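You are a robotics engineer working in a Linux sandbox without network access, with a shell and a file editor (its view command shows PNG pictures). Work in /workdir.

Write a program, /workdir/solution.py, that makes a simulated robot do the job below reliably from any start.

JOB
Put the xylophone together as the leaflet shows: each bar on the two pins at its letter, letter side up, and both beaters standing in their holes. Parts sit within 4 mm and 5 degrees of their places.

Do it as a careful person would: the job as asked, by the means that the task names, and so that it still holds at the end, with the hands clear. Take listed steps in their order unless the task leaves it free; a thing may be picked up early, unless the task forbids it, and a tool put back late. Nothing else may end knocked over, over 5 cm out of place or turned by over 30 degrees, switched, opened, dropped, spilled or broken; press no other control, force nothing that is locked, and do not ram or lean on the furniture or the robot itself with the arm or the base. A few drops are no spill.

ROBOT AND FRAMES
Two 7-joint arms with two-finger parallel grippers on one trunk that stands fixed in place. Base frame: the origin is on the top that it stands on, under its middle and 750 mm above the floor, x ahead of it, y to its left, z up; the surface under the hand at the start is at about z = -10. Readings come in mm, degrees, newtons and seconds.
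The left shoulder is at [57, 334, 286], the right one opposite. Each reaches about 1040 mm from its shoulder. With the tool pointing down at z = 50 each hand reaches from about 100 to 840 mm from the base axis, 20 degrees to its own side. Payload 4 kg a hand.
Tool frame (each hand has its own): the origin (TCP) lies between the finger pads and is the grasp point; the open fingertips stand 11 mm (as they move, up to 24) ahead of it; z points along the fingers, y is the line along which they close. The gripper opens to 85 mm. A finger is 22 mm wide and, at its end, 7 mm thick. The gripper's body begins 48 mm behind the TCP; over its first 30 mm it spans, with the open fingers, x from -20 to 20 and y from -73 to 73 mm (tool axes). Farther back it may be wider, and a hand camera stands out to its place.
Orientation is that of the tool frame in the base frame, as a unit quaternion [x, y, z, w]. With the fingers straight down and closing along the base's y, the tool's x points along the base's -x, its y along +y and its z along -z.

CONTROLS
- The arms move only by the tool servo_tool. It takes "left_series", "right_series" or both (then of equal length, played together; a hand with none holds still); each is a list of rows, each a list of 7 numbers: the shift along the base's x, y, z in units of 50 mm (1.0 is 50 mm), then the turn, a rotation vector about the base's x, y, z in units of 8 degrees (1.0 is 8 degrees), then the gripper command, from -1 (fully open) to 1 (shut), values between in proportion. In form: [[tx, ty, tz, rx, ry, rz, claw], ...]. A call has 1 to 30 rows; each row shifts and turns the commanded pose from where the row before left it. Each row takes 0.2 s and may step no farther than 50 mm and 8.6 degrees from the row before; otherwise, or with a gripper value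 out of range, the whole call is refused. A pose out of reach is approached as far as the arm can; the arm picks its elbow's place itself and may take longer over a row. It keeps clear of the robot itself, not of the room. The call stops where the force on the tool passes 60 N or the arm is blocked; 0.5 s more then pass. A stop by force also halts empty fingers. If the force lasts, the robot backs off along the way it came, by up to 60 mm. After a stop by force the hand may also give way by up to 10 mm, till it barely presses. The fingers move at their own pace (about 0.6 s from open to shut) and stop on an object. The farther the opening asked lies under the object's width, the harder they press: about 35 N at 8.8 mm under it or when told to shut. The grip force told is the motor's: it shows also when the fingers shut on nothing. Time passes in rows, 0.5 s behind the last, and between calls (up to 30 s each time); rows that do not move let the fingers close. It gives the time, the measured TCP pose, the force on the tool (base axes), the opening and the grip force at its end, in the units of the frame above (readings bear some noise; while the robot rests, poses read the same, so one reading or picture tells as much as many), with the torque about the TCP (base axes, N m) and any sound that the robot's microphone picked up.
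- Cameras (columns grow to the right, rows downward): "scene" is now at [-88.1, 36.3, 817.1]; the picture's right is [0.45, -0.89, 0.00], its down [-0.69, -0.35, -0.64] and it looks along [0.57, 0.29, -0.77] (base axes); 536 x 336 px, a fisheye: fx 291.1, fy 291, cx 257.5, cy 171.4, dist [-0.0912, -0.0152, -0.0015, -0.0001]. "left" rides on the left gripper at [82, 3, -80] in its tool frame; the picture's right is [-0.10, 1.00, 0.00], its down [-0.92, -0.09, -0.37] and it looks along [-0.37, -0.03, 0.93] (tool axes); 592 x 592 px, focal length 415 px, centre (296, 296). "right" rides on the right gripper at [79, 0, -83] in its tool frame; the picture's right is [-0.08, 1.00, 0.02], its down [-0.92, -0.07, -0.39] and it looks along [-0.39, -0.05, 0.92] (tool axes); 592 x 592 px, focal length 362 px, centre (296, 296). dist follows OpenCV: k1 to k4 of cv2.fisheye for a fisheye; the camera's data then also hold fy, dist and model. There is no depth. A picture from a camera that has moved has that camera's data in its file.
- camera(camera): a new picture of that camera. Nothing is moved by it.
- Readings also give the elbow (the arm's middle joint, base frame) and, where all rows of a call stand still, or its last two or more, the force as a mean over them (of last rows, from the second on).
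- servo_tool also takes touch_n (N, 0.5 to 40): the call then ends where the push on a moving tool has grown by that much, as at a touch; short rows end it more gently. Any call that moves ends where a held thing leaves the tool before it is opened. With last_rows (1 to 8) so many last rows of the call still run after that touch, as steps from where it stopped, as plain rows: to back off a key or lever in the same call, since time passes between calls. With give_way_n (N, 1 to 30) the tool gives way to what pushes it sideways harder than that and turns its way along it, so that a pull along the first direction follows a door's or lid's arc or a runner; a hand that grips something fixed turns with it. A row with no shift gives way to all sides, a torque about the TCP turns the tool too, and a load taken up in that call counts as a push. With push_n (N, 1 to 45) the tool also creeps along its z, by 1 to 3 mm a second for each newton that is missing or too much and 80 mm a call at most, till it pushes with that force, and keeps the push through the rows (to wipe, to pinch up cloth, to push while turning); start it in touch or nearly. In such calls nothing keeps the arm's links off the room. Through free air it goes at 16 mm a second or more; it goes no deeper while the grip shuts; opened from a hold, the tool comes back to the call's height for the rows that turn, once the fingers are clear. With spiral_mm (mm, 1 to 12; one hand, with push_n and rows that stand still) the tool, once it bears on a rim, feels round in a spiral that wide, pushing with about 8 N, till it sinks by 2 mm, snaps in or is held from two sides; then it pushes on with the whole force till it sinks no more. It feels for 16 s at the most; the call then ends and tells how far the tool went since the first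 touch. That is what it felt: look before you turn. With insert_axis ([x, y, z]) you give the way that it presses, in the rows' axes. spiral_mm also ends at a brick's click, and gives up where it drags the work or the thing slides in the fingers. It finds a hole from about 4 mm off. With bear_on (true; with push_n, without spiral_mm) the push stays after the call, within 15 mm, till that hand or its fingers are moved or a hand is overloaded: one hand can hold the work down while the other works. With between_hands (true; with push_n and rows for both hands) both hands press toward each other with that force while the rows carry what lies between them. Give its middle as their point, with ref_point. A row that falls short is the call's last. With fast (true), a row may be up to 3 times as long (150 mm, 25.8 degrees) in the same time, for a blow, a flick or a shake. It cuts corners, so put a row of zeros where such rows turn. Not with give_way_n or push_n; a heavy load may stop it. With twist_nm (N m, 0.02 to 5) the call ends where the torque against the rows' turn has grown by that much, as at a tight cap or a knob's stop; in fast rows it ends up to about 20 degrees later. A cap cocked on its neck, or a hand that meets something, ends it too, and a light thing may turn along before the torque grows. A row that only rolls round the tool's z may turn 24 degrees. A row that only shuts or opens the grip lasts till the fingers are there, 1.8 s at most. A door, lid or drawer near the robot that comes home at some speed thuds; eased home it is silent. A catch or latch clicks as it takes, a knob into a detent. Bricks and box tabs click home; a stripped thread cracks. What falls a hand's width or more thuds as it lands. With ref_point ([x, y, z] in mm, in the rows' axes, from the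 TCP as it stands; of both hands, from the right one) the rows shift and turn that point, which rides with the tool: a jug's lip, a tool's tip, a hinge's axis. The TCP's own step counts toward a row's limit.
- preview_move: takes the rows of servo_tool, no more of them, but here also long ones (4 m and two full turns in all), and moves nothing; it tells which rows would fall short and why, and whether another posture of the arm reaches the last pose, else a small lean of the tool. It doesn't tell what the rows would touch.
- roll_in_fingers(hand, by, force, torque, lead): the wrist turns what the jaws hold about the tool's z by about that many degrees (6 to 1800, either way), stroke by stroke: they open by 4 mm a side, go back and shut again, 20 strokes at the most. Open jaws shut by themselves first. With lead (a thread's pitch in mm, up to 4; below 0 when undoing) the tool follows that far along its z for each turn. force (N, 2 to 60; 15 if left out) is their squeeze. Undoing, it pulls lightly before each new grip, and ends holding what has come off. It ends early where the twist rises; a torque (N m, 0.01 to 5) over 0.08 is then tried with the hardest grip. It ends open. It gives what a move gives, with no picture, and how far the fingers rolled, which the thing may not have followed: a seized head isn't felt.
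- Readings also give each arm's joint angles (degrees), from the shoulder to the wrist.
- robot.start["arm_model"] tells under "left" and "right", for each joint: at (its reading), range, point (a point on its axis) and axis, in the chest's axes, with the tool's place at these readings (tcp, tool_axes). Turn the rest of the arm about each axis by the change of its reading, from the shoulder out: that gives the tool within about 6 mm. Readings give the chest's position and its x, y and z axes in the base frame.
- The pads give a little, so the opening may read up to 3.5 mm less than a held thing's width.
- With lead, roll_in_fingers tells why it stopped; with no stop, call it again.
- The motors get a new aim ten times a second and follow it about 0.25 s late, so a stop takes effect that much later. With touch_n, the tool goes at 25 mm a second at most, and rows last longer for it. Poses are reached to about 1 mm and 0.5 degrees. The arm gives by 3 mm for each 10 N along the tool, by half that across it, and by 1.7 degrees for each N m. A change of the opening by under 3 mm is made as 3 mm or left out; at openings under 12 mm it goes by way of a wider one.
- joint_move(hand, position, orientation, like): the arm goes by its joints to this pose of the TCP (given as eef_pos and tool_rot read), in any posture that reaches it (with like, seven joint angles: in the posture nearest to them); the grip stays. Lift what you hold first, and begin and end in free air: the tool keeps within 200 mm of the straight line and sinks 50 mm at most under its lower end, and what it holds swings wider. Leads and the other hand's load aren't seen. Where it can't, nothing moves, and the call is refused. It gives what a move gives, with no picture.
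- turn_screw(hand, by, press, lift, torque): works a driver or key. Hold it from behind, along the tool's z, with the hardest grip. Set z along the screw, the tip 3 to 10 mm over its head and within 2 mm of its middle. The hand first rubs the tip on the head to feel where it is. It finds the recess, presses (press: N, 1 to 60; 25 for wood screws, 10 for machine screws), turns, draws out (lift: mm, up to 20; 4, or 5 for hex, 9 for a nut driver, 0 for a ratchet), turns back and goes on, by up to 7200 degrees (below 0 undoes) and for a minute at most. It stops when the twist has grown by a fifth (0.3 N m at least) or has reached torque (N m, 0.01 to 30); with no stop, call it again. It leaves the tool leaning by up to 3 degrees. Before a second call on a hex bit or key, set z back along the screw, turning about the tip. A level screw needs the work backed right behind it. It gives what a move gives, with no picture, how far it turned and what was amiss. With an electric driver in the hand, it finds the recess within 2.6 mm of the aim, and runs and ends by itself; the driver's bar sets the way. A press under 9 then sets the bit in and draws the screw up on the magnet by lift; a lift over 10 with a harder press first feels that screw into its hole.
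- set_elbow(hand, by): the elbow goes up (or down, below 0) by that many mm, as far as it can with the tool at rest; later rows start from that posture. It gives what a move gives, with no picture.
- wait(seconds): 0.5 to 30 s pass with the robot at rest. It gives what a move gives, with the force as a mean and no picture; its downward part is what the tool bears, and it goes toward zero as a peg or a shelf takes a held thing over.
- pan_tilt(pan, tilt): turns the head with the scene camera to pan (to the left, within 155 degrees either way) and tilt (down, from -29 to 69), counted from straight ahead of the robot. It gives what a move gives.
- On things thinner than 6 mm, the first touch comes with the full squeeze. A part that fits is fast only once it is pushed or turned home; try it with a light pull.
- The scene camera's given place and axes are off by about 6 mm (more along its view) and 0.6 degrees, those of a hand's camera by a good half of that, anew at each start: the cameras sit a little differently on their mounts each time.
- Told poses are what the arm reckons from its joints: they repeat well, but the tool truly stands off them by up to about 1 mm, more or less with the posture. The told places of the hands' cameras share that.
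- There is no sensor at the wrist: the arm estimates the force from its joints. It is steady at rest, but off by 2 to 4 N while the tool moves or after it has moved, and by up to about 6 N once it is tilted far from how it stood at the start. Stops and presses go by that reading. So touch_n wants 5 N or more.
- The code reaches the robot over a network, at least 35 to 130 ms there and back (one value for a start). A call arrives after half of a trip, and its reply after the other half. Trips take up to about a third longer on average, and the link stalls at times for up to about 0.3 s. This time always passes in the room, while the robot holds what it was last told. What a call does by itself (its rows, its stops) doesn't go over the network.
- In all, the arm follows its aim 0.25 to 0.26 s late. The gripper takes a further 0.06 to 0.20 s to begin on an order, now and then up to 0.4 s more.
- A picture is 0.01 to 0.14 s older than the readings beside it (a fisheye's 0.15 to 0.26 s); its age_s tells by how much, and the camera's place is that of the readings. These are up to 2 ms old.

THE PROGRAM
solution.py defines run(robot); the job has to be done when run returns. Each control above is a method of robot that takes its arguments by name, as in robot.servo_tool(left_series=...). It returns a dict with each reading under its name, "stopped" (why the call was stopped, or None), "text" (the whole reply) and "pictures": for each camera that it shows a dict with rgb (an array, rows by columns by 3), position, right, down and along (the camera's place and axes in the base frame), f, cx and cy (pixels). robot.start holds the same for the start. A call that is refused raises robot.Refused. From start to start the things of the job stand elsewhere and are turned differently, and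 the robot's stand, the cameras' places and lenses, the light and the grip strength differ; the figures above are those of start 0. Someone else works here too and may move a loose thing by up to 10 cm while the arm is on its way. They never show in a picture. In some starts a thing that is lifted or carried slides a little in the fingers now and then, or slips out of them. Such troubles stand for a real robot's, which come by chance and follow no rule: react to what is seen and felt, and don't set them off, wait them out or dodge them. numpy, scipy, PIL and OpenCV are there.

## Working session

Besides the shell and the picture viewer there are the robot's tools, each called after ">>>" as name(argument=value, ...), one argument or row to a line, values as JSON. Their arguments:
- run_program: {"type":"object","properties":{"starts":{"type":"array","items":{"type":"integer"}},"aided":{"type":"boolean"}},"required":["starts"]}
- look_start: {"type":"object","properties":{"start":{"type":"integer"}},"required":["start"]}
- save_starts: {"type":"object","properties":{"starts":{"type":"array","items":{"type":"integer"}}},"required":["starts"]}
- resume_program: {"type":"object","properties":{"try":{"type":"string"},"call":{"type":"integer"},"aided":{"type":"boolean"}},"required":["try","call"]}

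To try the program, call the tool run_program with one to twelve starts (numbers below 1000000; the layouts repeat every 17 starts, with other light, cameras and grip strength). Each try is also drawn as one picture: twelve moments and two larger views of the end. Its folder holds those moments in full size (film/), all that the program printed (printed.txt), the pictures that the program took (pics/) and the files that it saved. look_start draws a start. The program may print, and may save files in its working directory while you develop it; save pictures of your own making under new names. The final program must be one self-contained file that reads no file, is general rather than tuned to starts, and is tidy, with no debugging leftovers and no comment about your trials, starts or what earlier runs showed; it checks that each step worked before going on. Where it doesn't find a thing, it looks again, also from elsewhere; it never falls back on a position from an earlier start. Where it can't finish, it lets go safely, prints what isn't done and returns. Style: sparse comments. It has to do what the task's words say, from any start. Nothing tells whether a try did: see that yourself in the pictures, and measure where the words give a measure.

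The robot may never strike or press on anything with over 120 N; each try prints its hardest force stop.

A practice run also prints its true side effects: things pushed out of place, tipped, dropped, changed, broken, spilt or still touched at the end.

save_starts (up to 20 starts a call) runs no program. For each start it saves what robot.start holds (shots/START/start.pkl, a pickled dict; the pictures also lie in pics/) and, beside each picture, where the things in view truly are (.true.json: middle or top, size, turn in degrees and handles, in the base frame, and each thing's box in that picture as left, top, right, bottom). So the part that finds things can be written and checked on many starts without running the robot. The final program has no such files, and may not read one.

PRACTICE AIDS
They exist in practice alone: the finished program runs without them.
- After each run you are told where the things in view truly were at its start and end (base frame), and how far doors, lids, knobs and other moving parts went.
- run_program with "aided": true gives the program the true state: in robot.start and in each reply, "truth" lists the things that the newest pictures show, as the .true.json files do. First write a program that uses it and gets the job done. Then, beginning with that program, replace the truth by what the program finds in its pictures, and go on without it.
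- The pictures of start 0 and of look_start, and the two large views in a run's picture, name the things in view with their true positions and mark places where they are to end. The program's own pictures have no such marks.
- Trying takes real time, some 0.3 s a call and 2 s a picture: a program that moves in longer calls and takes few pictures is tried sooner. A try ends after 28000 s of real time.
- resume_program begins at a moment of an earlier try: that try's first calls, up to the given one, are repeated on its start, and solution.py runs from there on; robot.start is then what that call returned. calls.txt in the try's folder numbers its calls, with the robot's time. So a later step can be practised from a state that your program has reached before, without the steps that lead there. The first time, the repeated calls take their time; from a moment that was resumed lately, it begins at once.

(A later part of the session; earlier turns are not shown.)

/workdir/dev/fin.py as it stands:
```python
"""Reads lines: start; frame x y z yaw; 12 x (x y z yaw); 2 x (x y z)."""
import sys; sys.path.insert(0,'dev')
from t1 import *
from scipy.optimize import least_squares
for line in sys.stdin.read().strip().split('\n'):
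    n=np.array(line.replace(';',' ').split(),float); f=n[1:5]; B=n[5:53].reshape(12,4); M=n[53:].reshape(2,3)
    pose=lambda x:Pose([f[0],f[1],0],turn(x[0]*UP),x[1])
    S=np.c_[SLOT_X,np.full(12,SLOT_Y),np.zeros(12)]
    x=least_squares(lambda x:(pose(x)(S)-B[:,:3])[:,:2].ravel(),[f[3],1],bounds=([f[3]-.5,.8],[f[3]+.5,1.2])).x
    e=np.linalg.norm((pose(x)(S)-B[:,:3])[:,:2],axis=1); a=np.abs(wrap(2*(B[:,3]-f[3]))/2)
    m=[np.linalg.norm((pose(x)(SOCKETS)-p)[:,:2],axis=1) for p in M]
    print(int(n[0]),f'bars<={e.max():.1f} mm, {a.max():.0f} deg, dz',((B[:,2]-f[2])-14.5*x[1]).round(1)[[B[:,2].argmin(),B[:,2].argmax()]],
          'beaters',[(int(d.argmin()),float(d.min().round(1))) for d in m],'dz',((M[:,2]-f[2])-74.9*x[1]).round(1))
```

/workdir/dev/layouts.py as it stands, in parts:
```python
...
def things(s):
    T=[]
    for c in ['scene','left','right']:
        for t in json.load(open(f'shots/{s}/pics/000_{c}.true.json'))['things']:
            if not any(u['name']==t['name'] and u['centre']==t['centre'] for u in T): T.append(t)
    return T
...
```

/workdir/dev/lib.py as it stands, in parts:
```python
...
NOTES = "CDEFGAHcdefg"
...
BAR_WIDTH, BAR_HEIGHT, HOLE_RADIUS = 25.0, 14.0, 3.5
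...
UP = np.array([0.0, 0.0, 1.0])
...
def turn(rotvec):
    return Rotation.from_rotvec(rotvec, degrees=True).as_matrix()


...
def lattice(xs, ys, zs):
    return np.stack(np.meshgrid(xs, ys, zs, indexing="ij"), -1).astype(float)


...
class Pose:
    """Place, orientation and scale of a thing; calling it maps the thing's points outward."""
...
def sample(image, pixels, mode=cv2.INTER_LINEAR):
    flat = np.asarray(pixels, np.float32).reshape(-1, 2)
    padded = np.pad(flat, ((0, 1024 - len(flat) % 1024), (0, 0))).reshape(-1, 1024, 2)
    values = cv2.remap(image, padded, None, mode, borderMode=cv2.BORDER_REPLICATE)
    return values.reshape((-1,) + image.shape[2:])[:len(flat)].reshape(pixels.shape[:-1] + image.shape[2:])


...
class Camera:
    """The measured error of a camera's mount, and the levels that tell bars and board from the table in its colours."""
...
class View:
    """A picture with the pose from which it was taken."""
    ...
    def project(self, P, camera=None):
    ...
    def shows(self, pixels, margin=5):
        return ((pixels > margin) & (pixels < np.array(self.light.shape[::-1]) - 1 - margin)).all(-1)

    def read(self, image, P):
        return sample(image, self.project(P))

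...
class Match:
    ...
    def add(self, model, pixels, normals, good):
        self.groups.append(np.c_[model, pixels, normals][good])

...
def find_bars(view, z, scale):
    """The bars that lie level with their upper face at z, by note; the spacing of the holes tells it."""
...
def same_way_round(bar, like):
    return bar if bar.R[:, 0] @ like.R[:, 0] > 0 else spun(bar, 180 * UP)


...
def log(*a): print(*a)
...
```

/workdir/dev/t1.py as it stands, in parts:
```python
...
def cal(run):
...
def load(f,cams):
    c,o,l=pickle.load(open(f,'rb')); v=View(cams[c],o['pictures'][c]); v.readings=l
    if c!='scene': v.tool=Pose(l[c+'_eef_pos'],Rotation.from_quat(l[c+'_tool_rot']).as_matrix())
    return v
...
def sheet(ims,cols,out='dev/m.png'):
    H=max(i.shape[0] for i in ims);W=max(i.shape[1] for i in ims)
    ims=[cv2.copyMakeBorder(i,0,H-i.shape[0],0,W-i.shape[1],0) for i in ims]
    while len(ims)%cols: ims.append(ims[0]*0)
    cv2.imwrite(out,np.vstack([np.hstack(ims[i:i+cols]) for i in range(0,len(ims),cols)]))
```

>>> run_program(
  starts=[123,124,125],
)

```text
start 123: the program ran to its end; ended at 655 s after 470 calls; force stops 0; side effects: none; picture: runs/041_start123/film.png
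truly, at the start (base frame, mm): xylophone frame middle [259.0, -175.0, 29.0], turned 89.0 degrees; low c note bar middle [212.0, 263.0, 2.0], turned -92.0 degrees; low d note bar middle [304.0, -563.0, 2.0], turned 105.0 degrees; low e note bar middle [262.0, 199.0, 2.0], turned 87.0 degrees; low f note bar middle [480.0, 290.0, 2.0], turned 68.0 degrees; low g note bar middle [147.0, -681.0, 2.0], turned -23.0 degrees; low a note bar middle [255.0, -439.0, 2.0], turned 92.0 degrees; low h note bar middle [312.0, -612.0, 2.0], turned 99.0 degrees; high c note bar middle [173.0, 139.0, 2.0], turned -73.0 degrees; high d note bar middle [393.0, 137.0, 2.0], turned 7.0 degrees; high e note bar middle [504.0, 104.0, 2.0], turned 50.0 degrees; high f note bar middle [285.0, 85.0, 2.0], turned -88.0 degrees; high g note bar middle [264.0, -492.0, 2.0], turned 94.0 degrees; beater middle [485.0, -539.0, 4.0], turned 17.0 degrees; beater middle [524.0, -518.0, 14.0], turned 33.0 degrees; leaflet middle [640.0, -187.0, 138.0], turned -87.0 degrees
truly, at the end (base frame, mm): xylophone frame middle [259.0, -175.0, 29.0], turned 89.0 degrees; low c note bar middle [246.0, -358.0, 43.0], turned -91.0 degrees; low d note bar middle [247.0, -325.0, 43.0], turned 89.0 degrees; low e note bar middle [248.0, -291.0, 43.0], turned 89.0 degrees; low f note bar middle [248.0, -258.0, 43.0], turned 90.0 degrees; low g note bar middle [249.0, -225.0, 43.0], turned 90.0 degrees; low a note bar middle [250.0, -191.0, 43.0], turned 88.0 degrees; low h note bar middle [252.0, -158.0, 43.0], turned 89.0 degrees; high c note bar middle [251.0, -125.0, 43.0], turned -91.0 degrees; high d note bar middle [253.0, -91.0, 43.0], turned 89.0 degrees; high e note bar middle [253.0, -58.0, 43.0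], turned 90.0 degrees; high f note bar middle [254.0, -25.0, 43.0], turned -91.0 degrees; high g note bar middle [255.0, 9.0, 43.0], turned 88.0 degrees; beater middle [163.0, 14.0, 102.0], turned -6.0 degrees; beater middle [162.0, -47.0, 102.0], turned 157.0 degrees

start 124: the program ran to its end; ended at 585 s after 447 calls; force stops 0; side effects: none; picture: runs/041_start124/film.png
truly, at the start (base frame, mm): xylophone frame middle [257.0, -107.0, 32.0], turned -86.0 degrees; low c note bar middle [200.0, 208.0, 6.0], turned 88.0 degrees; low d note bar middle [217.0, -432.0, 6.0], turned -83.0 degrees; low e note bar middle [165.0, -607.0, 6.0], turned 87.0 degrees; low f note bar middle [339.0, 214.0, 6.0], turned -176.0 degrees; low g note bar middle [567.0, 147.0, 6.0], turned 80.0 degrees; low a note bar middle [282.0, -376.0, 6.0], turned 99.0 degrees; low h note bar middle [275.0, -547.0, 6.0], turned -102.0 degrees; high c note bar middle [234.0, -499.0, 6.0], turned 78.0 degrees; high d note bar middle [286.0, 327.0, 6.0], turned 112.0 degrees; high e note bar middle [272.0, 409.0, 6.0], turned 67.0 degrees; high f note bar middle [170.0, 144.0, 6.0], turned 94.0 degrees; high g note bar middle [204.0, 263.0, 6.0], turned 89.0 degrees; beater middle [423.0, -504.0, 18.0], turned 18.0 degrees; beater middle [470.0, -492.0, 8.0], turned -159.0 degrees; beater rest middle [426.0, -513.0, 10.0], turned -80.0 degrees
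truly, at the end (base frame, mm): xylophone frame middle [257.0, -107.0, 32.0], turned -86.0 degrees; low c note bar middle [254.0, 70.0, 46.0], turned 94.0 degrees; low d note bar middle [256.0, 38.0, 46.0], turned -86.0 degrees; low e note bar middle [258.0, 6.0, 46.0], turned 94.0 degrees; low f note bar middle [261.0, -26.0, 46.0], turned 93.0 degrees; low g note bar middle [263.0, -59.0, 46.0], turned 94.0 degrees; low a note bar middle [264.0, -91.0, 46.0], turned 94.0 degrees; low h note bar middle [267.0, -122.0, 46.0], turned -86.0 degrees; high c note bar middle [270.0, -155.0, 46.0], turned 94.0 degrees; high d note bar middle [272.0, -187.0, 46.0], turned 95.0 degrees; high e note bar middle [274.0, -219.0, 46.0], turned 95.0 degrees; high f note bar middle [276.0, -251.0, 46.0], turned 94.0 degrees; high g note bar middle [278.0, -284.0, 46.0], turned 93.0 degrees; beater middle [364.0, -223.0, 103.0], turned 103.0 degrees; beater middle [367.0, -280.0, 103.0], turned 82.0 degrees

start 125: the program ran to its end; ended at 641 s after 479 calls; force stops 0; side effects: none; picture: runs/041_start125/film.png
truly, at the start (base frame, mm): xylophone frame middle [305.0, -132.0, 33.0], turned 90.0 degrees; low c note bar middle [186.0, -552.0, 6.0], turned 72.0 degrees; low d note bar middle [247.0, -502.0, 6.0], turned -94.0 degrees; low e note bar middle [268.0, 173.0, 6.0], turned 89.0 degrees; low f note bar middle [256.0, 126.0, 6.0], turned 90.0 degrees; low g note bar middle [227.0, 243.0, 6.0], turned -94.0 degrees; low a note bar middle [226.0, -400.0, 6.0], turned -86.0 degrees; low h note bar middle [329.0, -642.0, 6.0], turned 78.0 degrees; high c note bar middle [273.0, 306.0, 6.0], turned -81.0 degrees; high d note bar middle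 [523.0, 178.0, 6.0], turned 172.0 degrees; high e note bar middle [251.0, -456.0, 6.0], turned 87.0 degrees; high f note bar middle [413.0, 189.0, 6.0], turned -14.0 degrees; high g note bar middle [233.0, 402.0, 6.0], turned -78.0 degrees; beater middle [405.0, -480.0, 18.0], turned -20.0 degrees; beater middle [447.0, -500.0, 18.0], turned 160.0 degrees; leaflet middle [552.0, -158.0, 130.0], turned -91.0 degrees
truly, at the end (base frame, mm): xylophone frame middle [305.0, -132.0, 33.0], turned 90.0 degrees; low c note bar middle [296.0, -321.0, 48.0], turned 90.0 degrees; low d note bar middle [296.0, -286.0, 48.0], turned -90.0 degrees; low e note bar middle [296.0, -252.0, 48.0], turned 90.0 degrees; low f note bar middle [296.0, -217.0, 48.0], turned 91.0 degrees; low g note bar middle [295.0, -184.0, 48.0], turned -90.0 degrees; low a note bar middle [297.0, -149.0, 48.0], turned -89.0 degrees; low h note bar middle [296.0, -114.0, 48.0], turned 90.0 degrees; high c note bar middle [296.0, -80.0, 48.0], turned -90.0 degrees; high d note bar middle [297.0, -47.0, 48.0], turned 89.0 degrees; high e note bar middle [296.0, -12.0, 48.0], turned 90.0 degrees; high f note bar middle [296.0, 23.0, 48.0], turned -90.0 degrees; high g note bar middle [296.0, 58.0, 48.0], turned -91.0 degrees; beater middle [201.0, 0.0, 109.0], turned -35.0 degrees; beater middle [202.0, 60.0, 109.0], turned 126.0 degrees
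```

```bash
cd /workdir && tail -n 20 runs/041_*/printed.txt | cut -c1-170; python3 dev/fin.py <<'E'
123; 259 -175 29 89; 246 -358 43 -91 247 -325 43 89 248 -291 43 89 248 -258 43 90 249 -225 43 90 250 -191 43 88 252 -158 43 89 251 -125 43 -91 253 -91 43 89 253 -58 43 90 254 -25 43 -91 255 9 43 88; 163 14 102 162 -47 102
124; 257 -107 32 -86; 254 70 46 94 256 38 46 -86 258 6 46 94 261 -26 46 93 263 -59 46 94 264 -91 46 94 267 -122 46 -86 270 -155 46 94 272 -187 46 95 274 -219 46 95 276 -251 46 94 278 -284 46 93; 364 -223 103 367 -280 103
125; 305 -132 33 90; 296 -321 48 90 296 -286 48 -90 296 -252 48 90 296 -217 48 91 295 -184 48 -90 297 -149 48 -89 296 -114 48 90 296 -80 48 -90 297 -47 48 89 296 -12 48 90 296 23 48 -90 296 58 48 -91; 201 0 109 202 60 109
E
```

```text
==> runs/041_start123/printed.txt <==

==> runs/041_start124/printed.txt <==

==> runs/041_start125/printed.txt <==
123 bars<=0.9 mm, 1 deg, dz [-0.2 -0.2] beaters [(1, 0.2), (0, 2.0)] dz [-0.5 -0.5]
124 bars<=1.7 mm, 1 deg, dz [0.2 0.2] beaters [(0, 1.6), (1, 0.6)] dz [-0. -0.]
125 bars<=1.4 mm, 1 deg, dz [0.3 0.3] beaters [(0, 0.7), (1, 0.5)] dz [0.3 0.3]
```

>>> run_program(
  starts=[126,127,128],
)

```text
start 126: the program ran to its end; ended at 650 s after 484 calls; force stops 0; side effects: none; picture: runs/042_start126/film.png
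truly, at the start (base frame, mm): xylophone frame middle [328.0, 99.0, 33.0], turned -98.0 degrees; low c note bar middle [243.0, 550.0, 6.0], turned -64.0 degrees; low d note bar middle [218.0, -333.0, 6.0], turned 89.0 degrees; low e note bar middle [229.0, -209.0, 6.0], turned 98.0 degrees; low f note bar middle [435.0, 428.0, 6.0], turned 3.0 degrees; low g note bar middle [271.0, -277.0, 6.0], turned -85.0 degrees; low a note bar middle [261.0, 421.0, 6.0], turned 82.0 degrees; low h note bar middle [298.0, 482.0, 6.0], turned -103.0 degrees; high c note bar middle [274.0, 362.0, 6.0], turned -94.0 degrees; high d note bar middle [163.0, -423.0, 6.0], turned 58.0 degrees; high e note bar middle [553.0, 374.0, 6.0], turned -6.0 degrees; high g note bar middle [123.0, -152.0, 6.0], turned -95.0 degrees; beater middle [429.0, -266.0, 18.0], turned 114.0 degrees; beater middle [462.0, -295.0, 8.0], turned -53.0 degrees; leaflet middle [589.0, 49.0, 139.0], turned -91.0 degrees; beater rest middle [408.0, -312.0, 10.0], turned -119.0 degrees
truly, at the end (base frame, mm): xylophone frame middle [328.0, 99.0, 33.0], turned -98.0 degrees; low c note bar middle [360.0, 275.0, 47.0], turned -97.0 degrees; low d note bar middle [355.0, 243.0, 47.0], turned 82.0 degrees; low e note bar middle [350.0, 211.0, 47.0], turned 83.0 degrees; low f note bar middle [347.0, 178.0, 47.0], turned 82.0 degrees; low g note bar middle [342.0, 146.0, 47.0], turned -98.0 degrees; low a note bar middle [339.0, 113.0, 47.0], turned 82.0 degrees; low h note bar middle [335.0, 81.0, 47.0], turned -97.0 degrees; high c note bar middle [329.0, 49.0, 47.0], turned -96.0 degrees; high d note bar middle [326.0, 16.0, 47.0], turned 84.0 degrees; high e note bar middle [321.0, -17.0, 47.0], turned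 -98.0 degrees; high f note bar middle [317.0, -48.0, 47.0], turned -97.0 degrees; high g note bar middle [313.0, -82.0, 47.0], turned -96.0 degrees; beater middle [402.0, -95.0, 105.0], turned -79.0 degrees; beater middle [410.0, -39.0, 105.0], turned -46.0 degrees

start 127: the program ran to its end; ended at 577 s after 441 calls; force stops 0; side effects: none; picture: runs/042_start127/film.png
truly, at the start (base frame, mm): xylophone frame middle [249.0, 89.0, 33.0], turned 83.0 degrees; low c note bar middle [217.0, -430.0, 6.0], turned -69.0 degrees; low d note bar middle [440.0, 512.0, 6.0], turned -90.0 degrees; low e note bar middle [236.0, -344.0, 6.0], turned -90.0 degrees; low f note bar middle [244.0, -290.0, 6.0], turned -95.0 degrees; low g note bar middle [349.0, 459.0, 6.0], turned -103.0 degrees; low a note bar middle [289.0, 345.0, 6.0], turned -98.0 degrees; low h note bar middle [617.0, 287.0, 6.0], turned -128.0 degrees; high c note bar middle [201.0, 543.0, 6.0], turned -69.0 degrees; high d note bar middle [154.0, -183.0, 6.0], turned -87.0 degrees; high e note bar middle [272.0, 395.0, 6.0], turned -96.0 degrees; high f note bar middle [470.0, 389.0, 6.0], turned -178.0 degrees; high g note bar middle [264.0, -240.0, 6.0], turned 91.0 degrees; beater middle [411.0, -313.0, 18.0], turned 23.0 degrees; beater middle [454.0, -300.0, 18.0], turned 23.0 degrees; leaflet middle [556.0, 21.0, 123.0], turned -91.0 degrees
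truly, at the end (base frame, mm): xylophone frame middle [249.0, 89.0, 33.0], turned 83.0 degrees; low c note bar middle [217.0, -93.0, 48.0], turned -97.0 degrees; low d note bar middle [221.0, -61.0, 48.0], turned -98.0 degrees; low e note bar middle [226.0, -27.0, 48.0], turned -98.0 degrees; low f note bar middle [230.0, 7.0, 48.0], turned -97.0 degrees; low g note bar middle [235.0, 40.0, 48.0], turned -99.0 degrees; low a note bar middle [238.0, 74.0, 48.0], turned -97.0 degrees; low h note bar middle [243.0, 107.0, 48.0], turned -97.0 degrees; high c note bar middle [246.0, 140.0, 48.0], turned -98.0 degrees; high d note bar middle [252.0, 174.0, 48.0], turned -97.0 degrees; high e note bar middle [256.0, 208.0, 48.0], turned -97.0 degrees; high f note bar middle [261.0, 241.0, 48.0], turned -97.0 degrees; high g note bar middle [265.0, 274.0, 48.0], turned 85.0 degrees; beater middle [174.0, 289.0, 107.0], turned -13.0 degrees; beater middle [164.0, 231.0, 107.0], turned 166.0 degrees

start 128: the program ran to its end; ended at 745 s after 512 calls; force stops 0; side effects: none; picture: runs/042_start128/film.png
truly, at the start (base frame, mm): xylophone frame middle [264.0, -89.0, 24.0], turned 91.0 degrees; low d note bar middle [189.0, -490.0, -2.0], turned 92.0 degrees; low e note bar middle [286.0, 272.0, -2.0], turned 84.0 degrees; low f note bar middle [288.0, 324.0, -2.0], turned 91.0 degrees; low g note bar middle [230.0, 161.0, -2.0], turned -85.0 degrees; low a note bar middle [241.0, 217.0, -2.0], turned 92.0 degrees; low h note bar middle [217.0, -550.0, -2.0], turned 82.0 degrees; high c note bar middle [236.0, 404.0, -2.0], turned 107.0 degrees; high d note bar middle [372.0, -324.0, -2.0], turned -73.0 degrees; high e note bar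 middle [284.0, -427.0, -2.0], turned 93.0 degrees; high f note bar middle [422.0, 148.0, -2.0], turned 18.0 degrees; high g note bar middle [566.0, 239.0, -2.0], turned 130.0 degrees; beater middle [435.0, -465.0, 9.0], turned 4.0 degrees; beater middle [477.0, -466.0, 9.0], turned 4.0 degrees; leaflet middle [593.0, -119.0, 123.0], turned -98.0 degrees; beater rest middle [456.0, -465.0, 2.0], turned -86.0 degrees
truly, at the end (base frame, mm): xylophone frame middle [264.0, -89.0, 24.0], turned 91.0 degrees; low c note bar middle [260.0, -263.0, 37.0], turned -89.0 degrees; low d note bar middle [259.0, -233.0, 37.0], turned 91.0 degrees; low e note bar middle [257.0, -200.0, 37.0], turned 92.0 degrees; low f note bar middle [257.0, -168.0, 37.0], turned 93.0 degrees; low g note bar middle [256.0, -137.0, 37.0], turned -90.0 degrees; low a note bar middle [255.0, -105.0, 37.0], turned 91.0 degrees; low h note bar middle [255.0, -74.0, 37.0], turned 90.0 degrees; high c note bar middle [254.0, -42.0, 37.0], turned 91.0 degrees; high d note bar middle [254.0, -11.0, 37.0], turned -89.0 degrees; high e note bar middle [254.0, 21.0, 37.0], turned 91.0 degrees; high f note bar middle [253.0, 53.0, 37.0], turned 91.0 degrees; high g note bar middle [252.0, 85.0, 37.0], turned 91.0 degrees; beater middle [165.0, 30.0, 93.0], turned -7.0 degrees; beater middle [162.0, 85.0, 93.0], turned -171.0 degrees
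Setback with bar D: it is not between the jaws.
```

```bash
cd /workdir && python3 dev/fin.py <<'E'
126; 328 99 33 -98; 360 275 47 -97 355 243 47 82 350 211 47 83 347 178 47 82 342 146 47 -98 339 113 47 82 335 81 47 -97 329 49 47 -96 326 16 47 84 321 -17 47 -98 317 -48 47 -97 313 -82 47 -96; 402 -95 105 410 -39 105
127; 249 89 33 83; 217 -93 48 -97 221 -61 48 -98 226 -27 48 -98 230 7 48 -97 235 40 48 -99 238 74 48 -97 243 107 48 -97 246 140 48 -98 252 174 48 -97 256 208 48 -97 261 241 48 -97 265 274 48 85; 174 289 107 164 231 107
128; 264 -89 24 91; 260 -263 37 -89 259 -233 37 91 257 -200 37 92 257 -168 37 93 256 -137 37 -90 255 -105 37 91 255 -74 37 90 254 -42 37 91 254 -11 37 -89 254 21 37 91 253 53 37 91 252 85 37 91; 165 30 93 162 85 93
E
```

```text
126 bars<=1.6 mm, 2 deg, dz [0.1 0.1] beaters [(1, 0.1), (0, 1.3)] dz [-0.1 -0.1]
127 bars<=1.2 mm, 2 deg, dz [0.6 0.6] beaters [(1, 1.5), (0, 1.3)] dz [-0.3 -0.3]
128 bars<=1.4 mm, 2 deg, dz [-0.5 -0.5] beaters [(0, 1.1), (1, 3.1)] dz [-0.8 -0.8]
```

>>> run_program(
  starts=[129,130,131],
)

```text
start 129: the program ran to its end; ended at 695 s after 483 calls; force stops 0; side effects: none; picture: runs/043_start129/film.png
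truly, at the start (base frame, mm): xylophone frame middle [296.0, 142.0, 25.0], turned -86.0 degrees; low c note bar middle [119.0, 551.0, -2.0], turned -80.0 degrees; low d note bar middle [174.0, -397.0, -2.0], turned -88.0 degrees; low e note bar middle [187.0, 404.0, -2.0], turned 99.0 degrees; low f note bar middle [276.0, -128.0, -2.0], turned -80.0 degrees; low g note bar middle [284.0, -306.0, -2.0], turned 96.0 degrees; low a note bar middle [229.0, 505.0, -2.0], turned 90.0 degrees; low h note bar middle [382.0, 437.0, -2.0], turned -51.0 degrees; high c note bar middle [291.0, -180.0, -2.0], turned 98.0 degrees; high d note bar middle [106.0, -211.0, -2.0], turned 76.0 degrees; high e note bar middle [219.0, 458.0, -2.0], turned -84.0 degrees; high f note bar middle [527.0, 535.0, -2.0], turned 145.0 degrees; high g note bar middle [126.0, 643.0, -2.0], turned -99.0 degrees; beater middle [435.0, -193.0, 10.0], turned -12.0 degrees; beater middle [477.0, -206.0, 10.0], turned 168.0 degrees; leaflet middle [589.0, 164.0, 126.0], turned -92.0 degrees
truly, at the end (base frame, mm): xylophone frame middle [296.0, 142.0, 25.0], turned -86.0 degrees; low c note bar middle [292.0, 322.0, 38.0], turned -85.0 degrees; low d note bar middle [295.0, 290.0, 38.0], turned -86.0 degrees; low e note bar middle [297.0, 256.0, 38.0], turned 94.0 degrees; low f note bar middle [299.0, 224.0, 38.0], turned -86.0 degrees; low g note bar middle [302.0, 191.0, 38.0], turned 94.0 degrees; low a note bar middle [303.0, 159.0, 38.0], turned 94.0 degrees; low h note bar middle [306.0, 126.0, 38.0], turned -86.0 degrees; high c note bar middle [309.0, 95.0, 38.0], turned 93.0 degrees; high d note bar middle [310.0, 62.0, 38.0], turned -87.0 degrees; high e note bar middle [315.0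, 29.0, 38.0], turned -86.0 degrees; high f note bar middle [316.0, -2.0, 38.0], turned 94.0 degrees; high g note bar middle [318.0, -34.0, 38.0], turned -86.0 degrees; beater middle [404.0, 27.0, 96.0], turned -123.0 degrees; beater middle [409.0, -30.0, 96.0], turned 115.0 degrees

start 130: the program ran to its end; ended at 855 s after 615 calls; force stops 0; side effects: none; picture: runs/043_start130/film.png
truly, at the start (base frame, mm): xylophone frame middle [337.0, -127.0, 22.0], turned -94.0 degrees; low c note bar middle [279.0, 249.0, -3.0], turned -94.0 degrees; low d note bar middle [122.0, 157.0, -3.0], turned 108.0 degrees; low e note bar middle [475.0, 198.0, -3.0], turned 161.0 degrees; low f note bar middle [423.0, 340.0, -3.0], turned 123.0 degrees; low g note bar middle [426.0, 203.0, -3.0], turned 163.0 degrees; low a note bar middle [233.0, -436.0, -3.0], turned -96.0 degrees; low h note bar middle [216.0, 322.0, -3.0], turned 84.0 degrees; high c note bar middle [308.0, -627.0, -3.0], turned -86.0 degrees; high d note bar middle [224.0, -537.0, -3.0], turned -106.0 degrees; high e note bar middle [305.0, 168.0, -3.0], turned -88.0 degrees; high f note bar middle [302.0, -489.0, -3.0], turned 78.0 degrees; high g note bar middle [211.0, -361.0, -3.0], turned 81.0 degrees; beater middle [446.0, -475.0, 5.0], turned -74.0 degrees; beater middle [475.0, -507.0, 3.0], turned 177.0 degrees; leaflet middle [629.0, -63.0, 127.0], turned -89.0 degrees
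truly, at the end (base frame, mm): xylophone frame middle [337.0, -127.0, 22.0], turned -94.0 degrees; low c note bar middle [358.0, 47.0, 36.0], turned -94.0 degrees; low d note bar middle [356.0, 16.0, 36.0], turned 86.0 degrees; low e note bar middle [353.0, -15.0, 36.0], turned 86.0 degrees; low f note bar middle [351.0, -48.0, 36.0], turned 86.0 degrees; low g note bar middle [349.0, -78.0, 36.0], turned 86.0 degrees; low a note bar middle [346.0, -110.0, 36.0], turned -94.0 degrees; low h note bar middle [344.0, -142.0, 36.0], turned 86.0 degrees; high c note bar middle [342.0, -174.0, 36.0], turned -95.0 degrees; high d note bar middle [340.0, -206.0, 36.0], turned -94.0 degrees; high e note bar middle [337.0, -237.0, 36.0], turned -93.0 degrees; high f note bar middle [336.0, -268.0, 36.0], turned 85.0 degrees; high g note bar middle [332.0, -301.0, 36.0], turned 86.0 degrees; beater middle [419.0, -310.0, 92.0], turned -67.0 degrees; beater middle [422.0, -254.0, 92.0], turned -85.0 degrees
Setback with bar C: it is not between the jaws.
Setback with bar H: stopped in row 5 (right hand): the held thing left the tool; the commanded pose is now the measured one.
Setback with bar H: stopped in row 11 (right hand): the held thing left the tool; the commanded pose is now the measured one.

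start 131: the program ran to its end; ended at 854 s after 615 calls; force stops 0; side effects: none; picture: runs/043_start131/film.png
truly, at the start (base frame, mm): xylophone frame middle [303.0, -116.0, 23.0], turned -95.0 degrees; low c note bar middle [439.0, 424.0, -3.0], turned 97.0 degrees; low d note bar middle [244.0, -369.0, -3.0], turned 85.0 degrees; low e note bar middle [257.0, 271.0, -3.0], turned -83.0 degrees; low f note bar middle [260.0, -465.0, -3.0], turned -95.0 degrees; low g note bar middle [229.0, -585.0, -3.0], turned -119.0 degrees; low a note bar middle [432.0, 328.0, -3.0], turned -114.0 degrees; low h note bar middle [420.0, 203.0, -3.0], turned -26.0 degrees; high c note bar middle [253.0, 226.0, -3.0], turned -87.0 degrees; high d note bar middle [513.0, 158.0, -3.0], turned -4.0 degrees; high f note bar middle [288.0, 155.0, -3.0], turned 87.0 degrees; high g note bar middle [263.0, -525.0, -3.0], turned 68.0 degrees; beater middle [386.0, -499.0, 6.0], turned 155.0 degrees; beater middle [429.0, -508.0, 9.0], turned -6.0 degrees; leaflet middle [599.0, -213.0, 132.0], turned -94.0 degrees
truly, at the end (base frame, mm): xylophone frame middle [303.0, -116.0, 23.0], turned -95.0 degrees; low c note bar middle [327.0, 59.0, 37.0], turned 86.0 degrees; low d note bar middle [324.0, 27.0, 37.0], turned 86.0 degrees; low e note bar middle [321.0, -6.0, 37.0], turned -95.0 degrees; low f note bar middle [319.0, -37.0, 37.0], turned -94.0 degrees; low g note bar middle [316.0, -70.0, 37.0], turned -95.0 degrees; low a note bar middle [314.0, -101.0, 37.0], turned -94.0 degrees; low h note bar middle [311.0, -133.0, 37.0], turned -95.0 degrees; high c note bar middle [309.0, -165.0, 37.0], turned -95.0 degrees; high d note bar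 middle [305.0, -198.0, 37.0], turned 84.0 degrees; high e note bar middle [303.0, -230.0, 37.0], turned -95.0 degrees; high f note bar middle [301.0, -262.0, 37.0], turned 85.0 degrees; high g note bar middle [298.0, -293.0, 37.0], turned 85.0 degrees; beater middle [391.0, -247.0, 94.0], turned 91.0 degrees; beater middle [387.0, -302.0, 94.0], turned 108.0 degrees
Setback with bar E: stopped in row 7 (right hand): the held thing left the tool; the commanded pose is now the measured one.
Setback with bar E: there is no room to lay it down.
Setback with bar E: there is no room to lay it down.
```

```bash
cd /workdir && python3 dev/fin.py <<'E'
129; 296 142 25 -86; 292 322 38 -85 295 290 38 -86 297 256 38 94 299 224 38 -86 302 191 38 94 303 159 38 94 306 126 38 -86 309 95 38 93 310 62 38 -87 315 29 38 -86 316 -2 38 94 318 -34 38 -86; 404 27 96 409 -30 96
130; 337 -127 22 -94; 358 47 36 -94 356 16 36 86 353 -15 36 86 351 -48 36 86 349 -78 36 86 346 -110 36 -94 344 -142 36 86 342 -174 36 -95 340 -206 36 -94 337 -237 36 -93 336 -268 36 85 332 -301 36 86; 419 -310 92 422 -254 92
131; 303 -116 23 -95; 327 59 37 86 324 27 37 86 321 -6 37 -95 319 -37 37 -94 316 -70 37 -95 314 -101 37 -94 311 -133 37 -95 309 -165 37 -95 305 -198 37 84 303 -230 37 -95 301 -262 37 85 298 -293 37 85; 391 -247 94 387 -302 94
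E
for n in 030 031 032 033 034 035 036 037; do python3 dev/ev.py $n 2>/dev/null | grep nudges | sed 's/frame moved.*beaters//' ; done; ls runs/042_start128/pics/*.png | tail -12 | xargs -n1 basename | tr '\n' ' '; ls runs/043_start131/pics/*.png | sed -n 26,50p | xargs -n1 basename | tr '\n' ' '
```

```text
129 bars<=2.5 mm, 1 deg, dz [-0.9 -0.9] beaters [(0, 2.1), (1, 2.7)] dz [-0.6 -0.6]
130 bars<=2.4 mm, 1 deg, dz [0.5 0.5] beaters [(1, 1.0), (0, 1.9)] dz [0.1 0.1]
131 bars<=2.1 mm, 1 deg, dz [0.3 0.3] beaters [(0, 1.4), (1, 2.3)] dz [0.1 0.1]
032_start74 t=989]   [(0.9, 0), (1.4, 0)] nudges | 6 6 0> 0 | 1 | 1 1
033_start67 t=1896]  nudges | | - - -
033_start69 t=908]   [(0.9, 0), (1.9, 1)] nudges | 5 5 0> 14 0> 1 | 3 | 2 1
033_start72 t=1902]  nudges | |
034_start67 t=860]   [(0.8, 0), (1.0, 0)] nudges | 0 | 3 | 1 3
034_start72 t=959]   [(1.3, 0), (1.4, 0)] nudges | 16 16 0> 3 | 12 12 0> 2 | 1 2
034_start75 t=980]   [(0.9, 0), (0.4, 0)] nudges | 7 8 0> 10 0> 1 | 7 6 0> 11 0> 0 | 0 0
035_start68 t=672]   [(1.4, 0), (1.0, 0)] nudges | 11 11 0> 3 | 1 | 2 0
035_start71 t=636]   [(0.4, 0), (1.1, 0)] nudges | - 7 7 0> 7 0> - 6 0> 2 | 12 12 48> - - 1 | 1 1
035_start73 t=582]   [(2.3, 1), (2.7, 1)] nudges | 6 6 0> 3 | 3 | 3 3
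036_start76 t=619]   [(1.7, 0), (1.6, 0)] nudges | 15 15 6> 2 | 3 | 2 1
036_start77 t=814]   [(0.5, 0), (0.7, 0)] nudges | 14 15 0> 2 | 12 12 0> 7 0> 13 0> 5 0> 1 | 1 0
036_start78 t=810]   [(1.6, 0), (1.1, 0)] nudges | 3 | 1 | 2 2
037_start79 t=778]   [(0.9, 0), (0.9, 0)] nudges | 14 14 0> 15 0> 1 | 1 | 1 1
037_start81 t=830]  BAD G 282  [(1.2, 1), (1.2, 0)] nudges | 6 6 0> 9 0> 0 | 2 | 2 0 | | | 2 0
037_start84 t=627]   [(1.1, 0), (0.5, 0)] nudges | 15 15 0> 1 | 1 | 1 1
500_right.png 503_right.png 507_right.png 510_right.png 519_right.png 524_right.png 531_right.png 539_left.png 542_left.png 547_left.png 552_left.png 557_left.png 126_left.png 129_left.png 136_left.png 138_left.png 143_left.png 153_right.png 157_right.png 173_left.png 177_left.png 181_left.png 187_left.png 192_left.png 196_left.png 208_right.png 216_right.png 228_left.png 231_left.png 242_left.png 263_right.png 267_right.png 270_right.png 275_right.png 278_right.png 282_right.png 287_right.png 
```

```bash
cd /workdir && cat > dev/ends.py <<'E'
"""Top-down mosaic of the finished xylophone from the last pictures: start:x:y:z:yaw ..."""
import sys,json; sys.path.insert(0,'dev')
from t1 import *
ims=[]
for a in sys.argv[1:]:
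    s,x,y,z,yaw=map(int,a.split(':')); run=sorted(glob.glob(f'runs/*_start{s}'))[-1]
    F=Pose([x,y,z+21],turn(yaw*UP)); P=F(lattice(np.arange(-235,235,.8),np.arange(135,-125,-.8),0)[:,:,0]).transpose(1,0,2); best=None
    for f in sorted(glob.glob(run+'/pics/*t.png'))[-9:]:
        d=json.load(open(f[:-3]+'json')); d['rgb']=cv2.imread(f)[...,::-1]; v=View(Camera('x'),d); q=v.project(P)
        im=sample(v.rgb,q,cv2.INTER_CUBIC)*v.shows(q,0)[...,None]; score=((im[...,0]>1.45*im[...,1])&(im[...,0]>35))[125:190].mean()
        if best is None or score>best[0]: best=(score,im)
    im=np.ascontiguousarray(np.clip(best[1][...,::-1]*1.3,0,255).astype(np.uint8)); cv2.putText(im,str(s),(250,24),0,.8,(255,255,0),2); ims.append(im)
sheet(ims,3)
E
python3 dev/ends.py 123:259:-175:29:89 124:257:-107:32:-86 125:305:-132:33:90 126:328:99:33:-98 127:249:89:33:83 128:264:-89:24:91 129:296:142:25:-86 130:337:-127:22:-94 131:303:-116:23:-95 && python3 - <<'E'
import sys; sys.path.insert(0,'dev')
from t1 import *
sheet([cv2.resize(cv2.imread(f'runs/043_start131/pics/{n}.png'),None,fx=.6,fy=.6,interpolation=cv2.INTER_AREA) for n in ('177_left','192_left','208_right','216_right','228_left','242_left','263_right','267_right')],4,'dev/m2.png')
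E
```

```text
(no output)
```

View /workdir/dev/m.png

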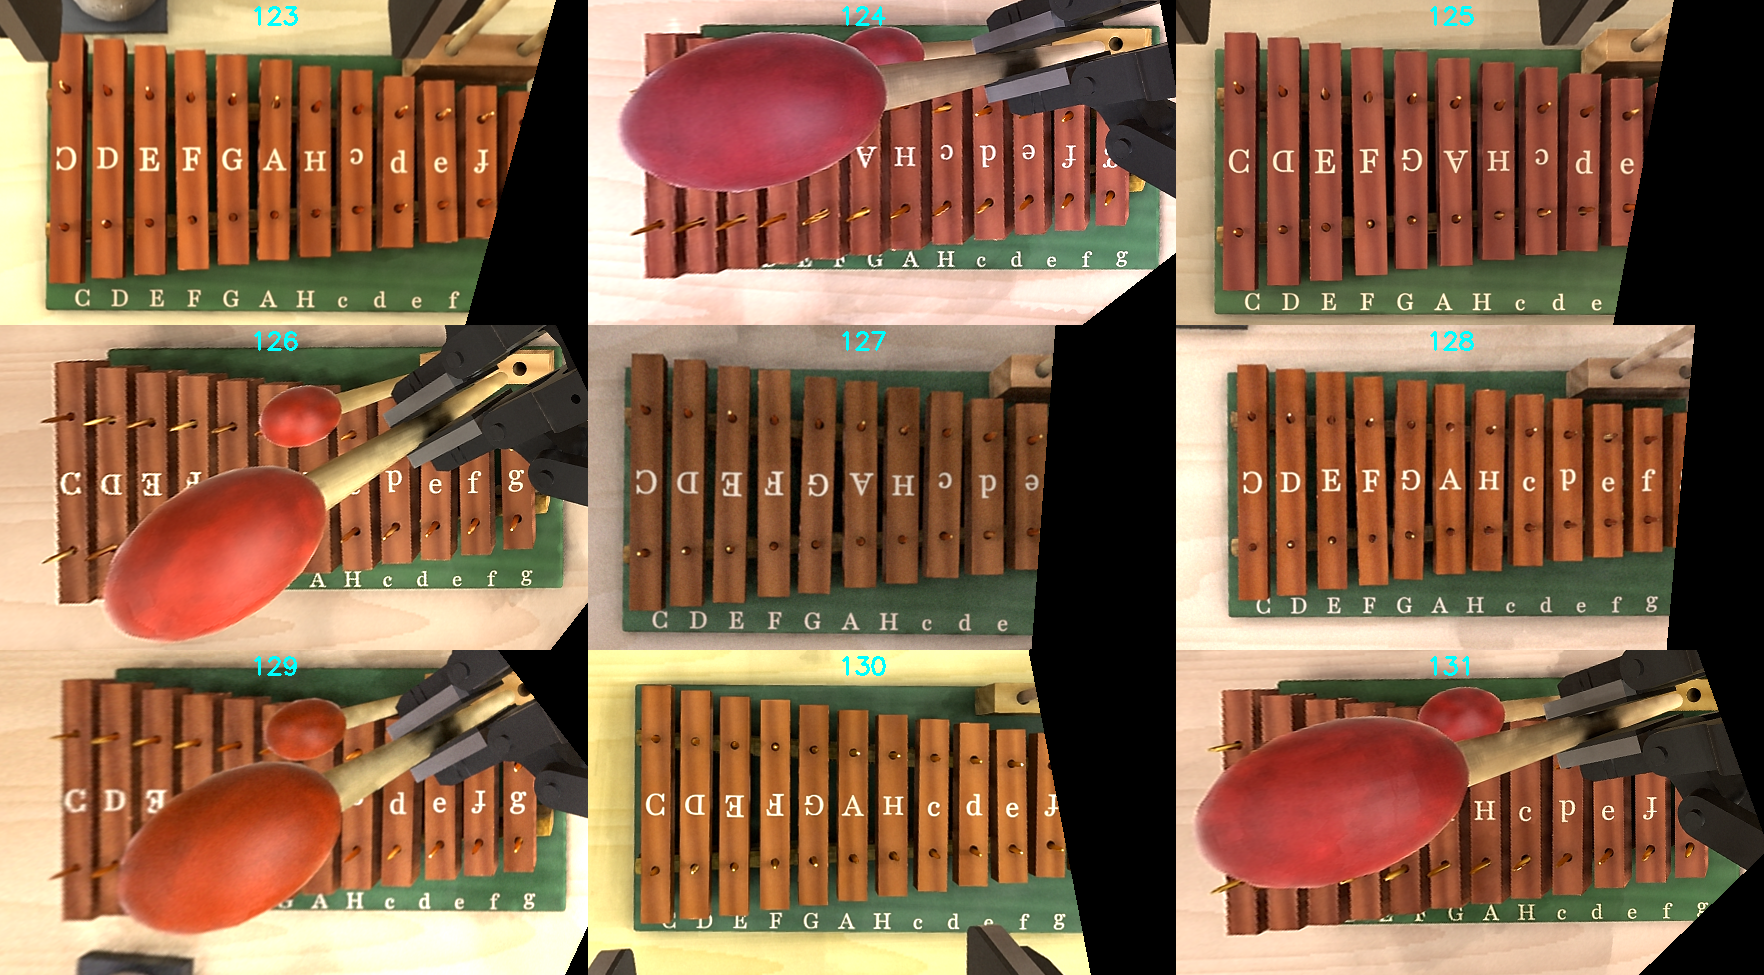

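View /workdir/dev/m2.png

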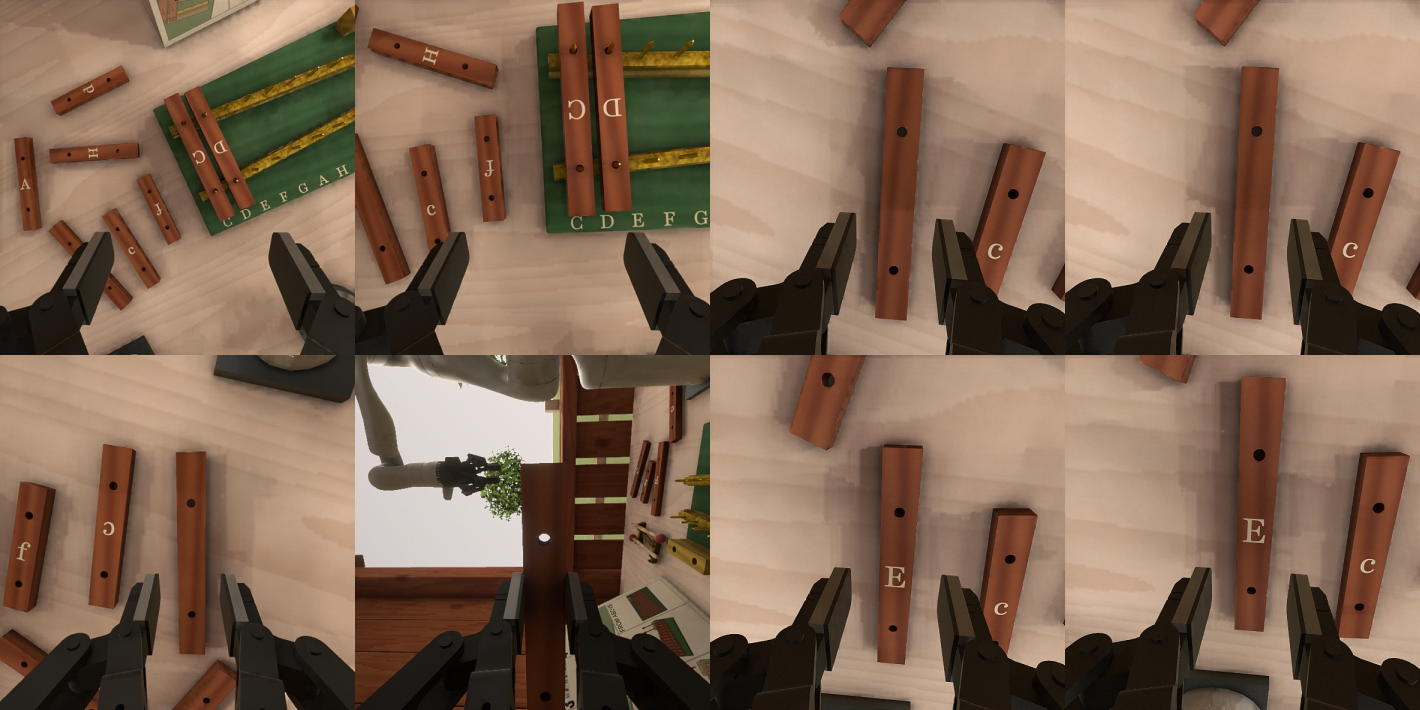

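```bash
cd /workdir && cat > dev/l1.py <<'E'
import sys,re; sys.path.insert(0,'dev')
from t1 import *
lib.log=lambda *a:None
NAMES=[f"{'low' if n.isupper() else 'high'} {n.lower()} note bar" for n in NOTES]
out=[]
runs=[r for r in sorted(glob.glob('runs/0[23]*_start*')) if os.path.exists(r+'/cal.pk') and os.path.exists(r+'/v016.pkl') and os.path.exists('shots/'+r.split('start')[1])]
seen=set()
for run in runs[::-1]:
    s=int(run.split('start')[1])
    if s in seen: continue
    seen.add(s); T=things(s); F,cams,L=cal(run); log_=open(run+'/log.txt').read()
    ns=[2,3]+[int(x) for x in re.findall(r'\[v(\d+) right',log_)[:2]]+[int(x) for x in re.findall(r'\[v(\d+) \w+ t=\d+\]\n   sees',log_)]
    for n in ns:
        v=load(f'{run}/v{n:03d}.pkl',cams)
        if v.source.name=='scene' or v.source.wood is None: continue
        for k,b in find_bars(v,F(BAR_HEIGHT*UP)[2],F.scale).items():
            t=[t for t in T if t['name']==NAMES[k]]
            if not t or np.linalg.norm(b.p[:2]-t[0]['centre'][:2])>5: continue
            b=same_way_round(b,Pose(b.p,turn((t[0]['yaw']+90)*UP)))
            out.append((run,n,k,b.p,b.R,b.scale,np.linalg.norm(v.camera.p-b.p),v.read(v.light,b(lattice(np.arange(16,-16.1,-.25),np.arange(11,-11.1,-.25),0)[:,:,0]))))
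pickle.dump(out,open('dev/letters.pk','wb')); print(len(seen),len(out))
ims=[]
for near in (True,False):
    for k in range(12):
        P=[o[-1] for o in out if o[2]==k and (o[-2]<260)==near]; P=[(p-np.median(p))/(p.max()-np.median(p)) for p in P]
        im=cv2.resize(np.clip(np.mean(P,0)*255,0,255).astype(np.uint8),None,fx=1.5,fy=1.5); im=cv2.cvtColor(im,cv2.COLOR_GRAY2BGR); h,w=im.shape[:2]
        im[h//2,:,2]=255; im[:,w//2,2]=255; ims.append(im)
sheet(ims,12)
E
time python3 dev/l1.py
```

```text
23 893
real	1m1.922s
user	0m55.867s
sys	0m5.580s
```

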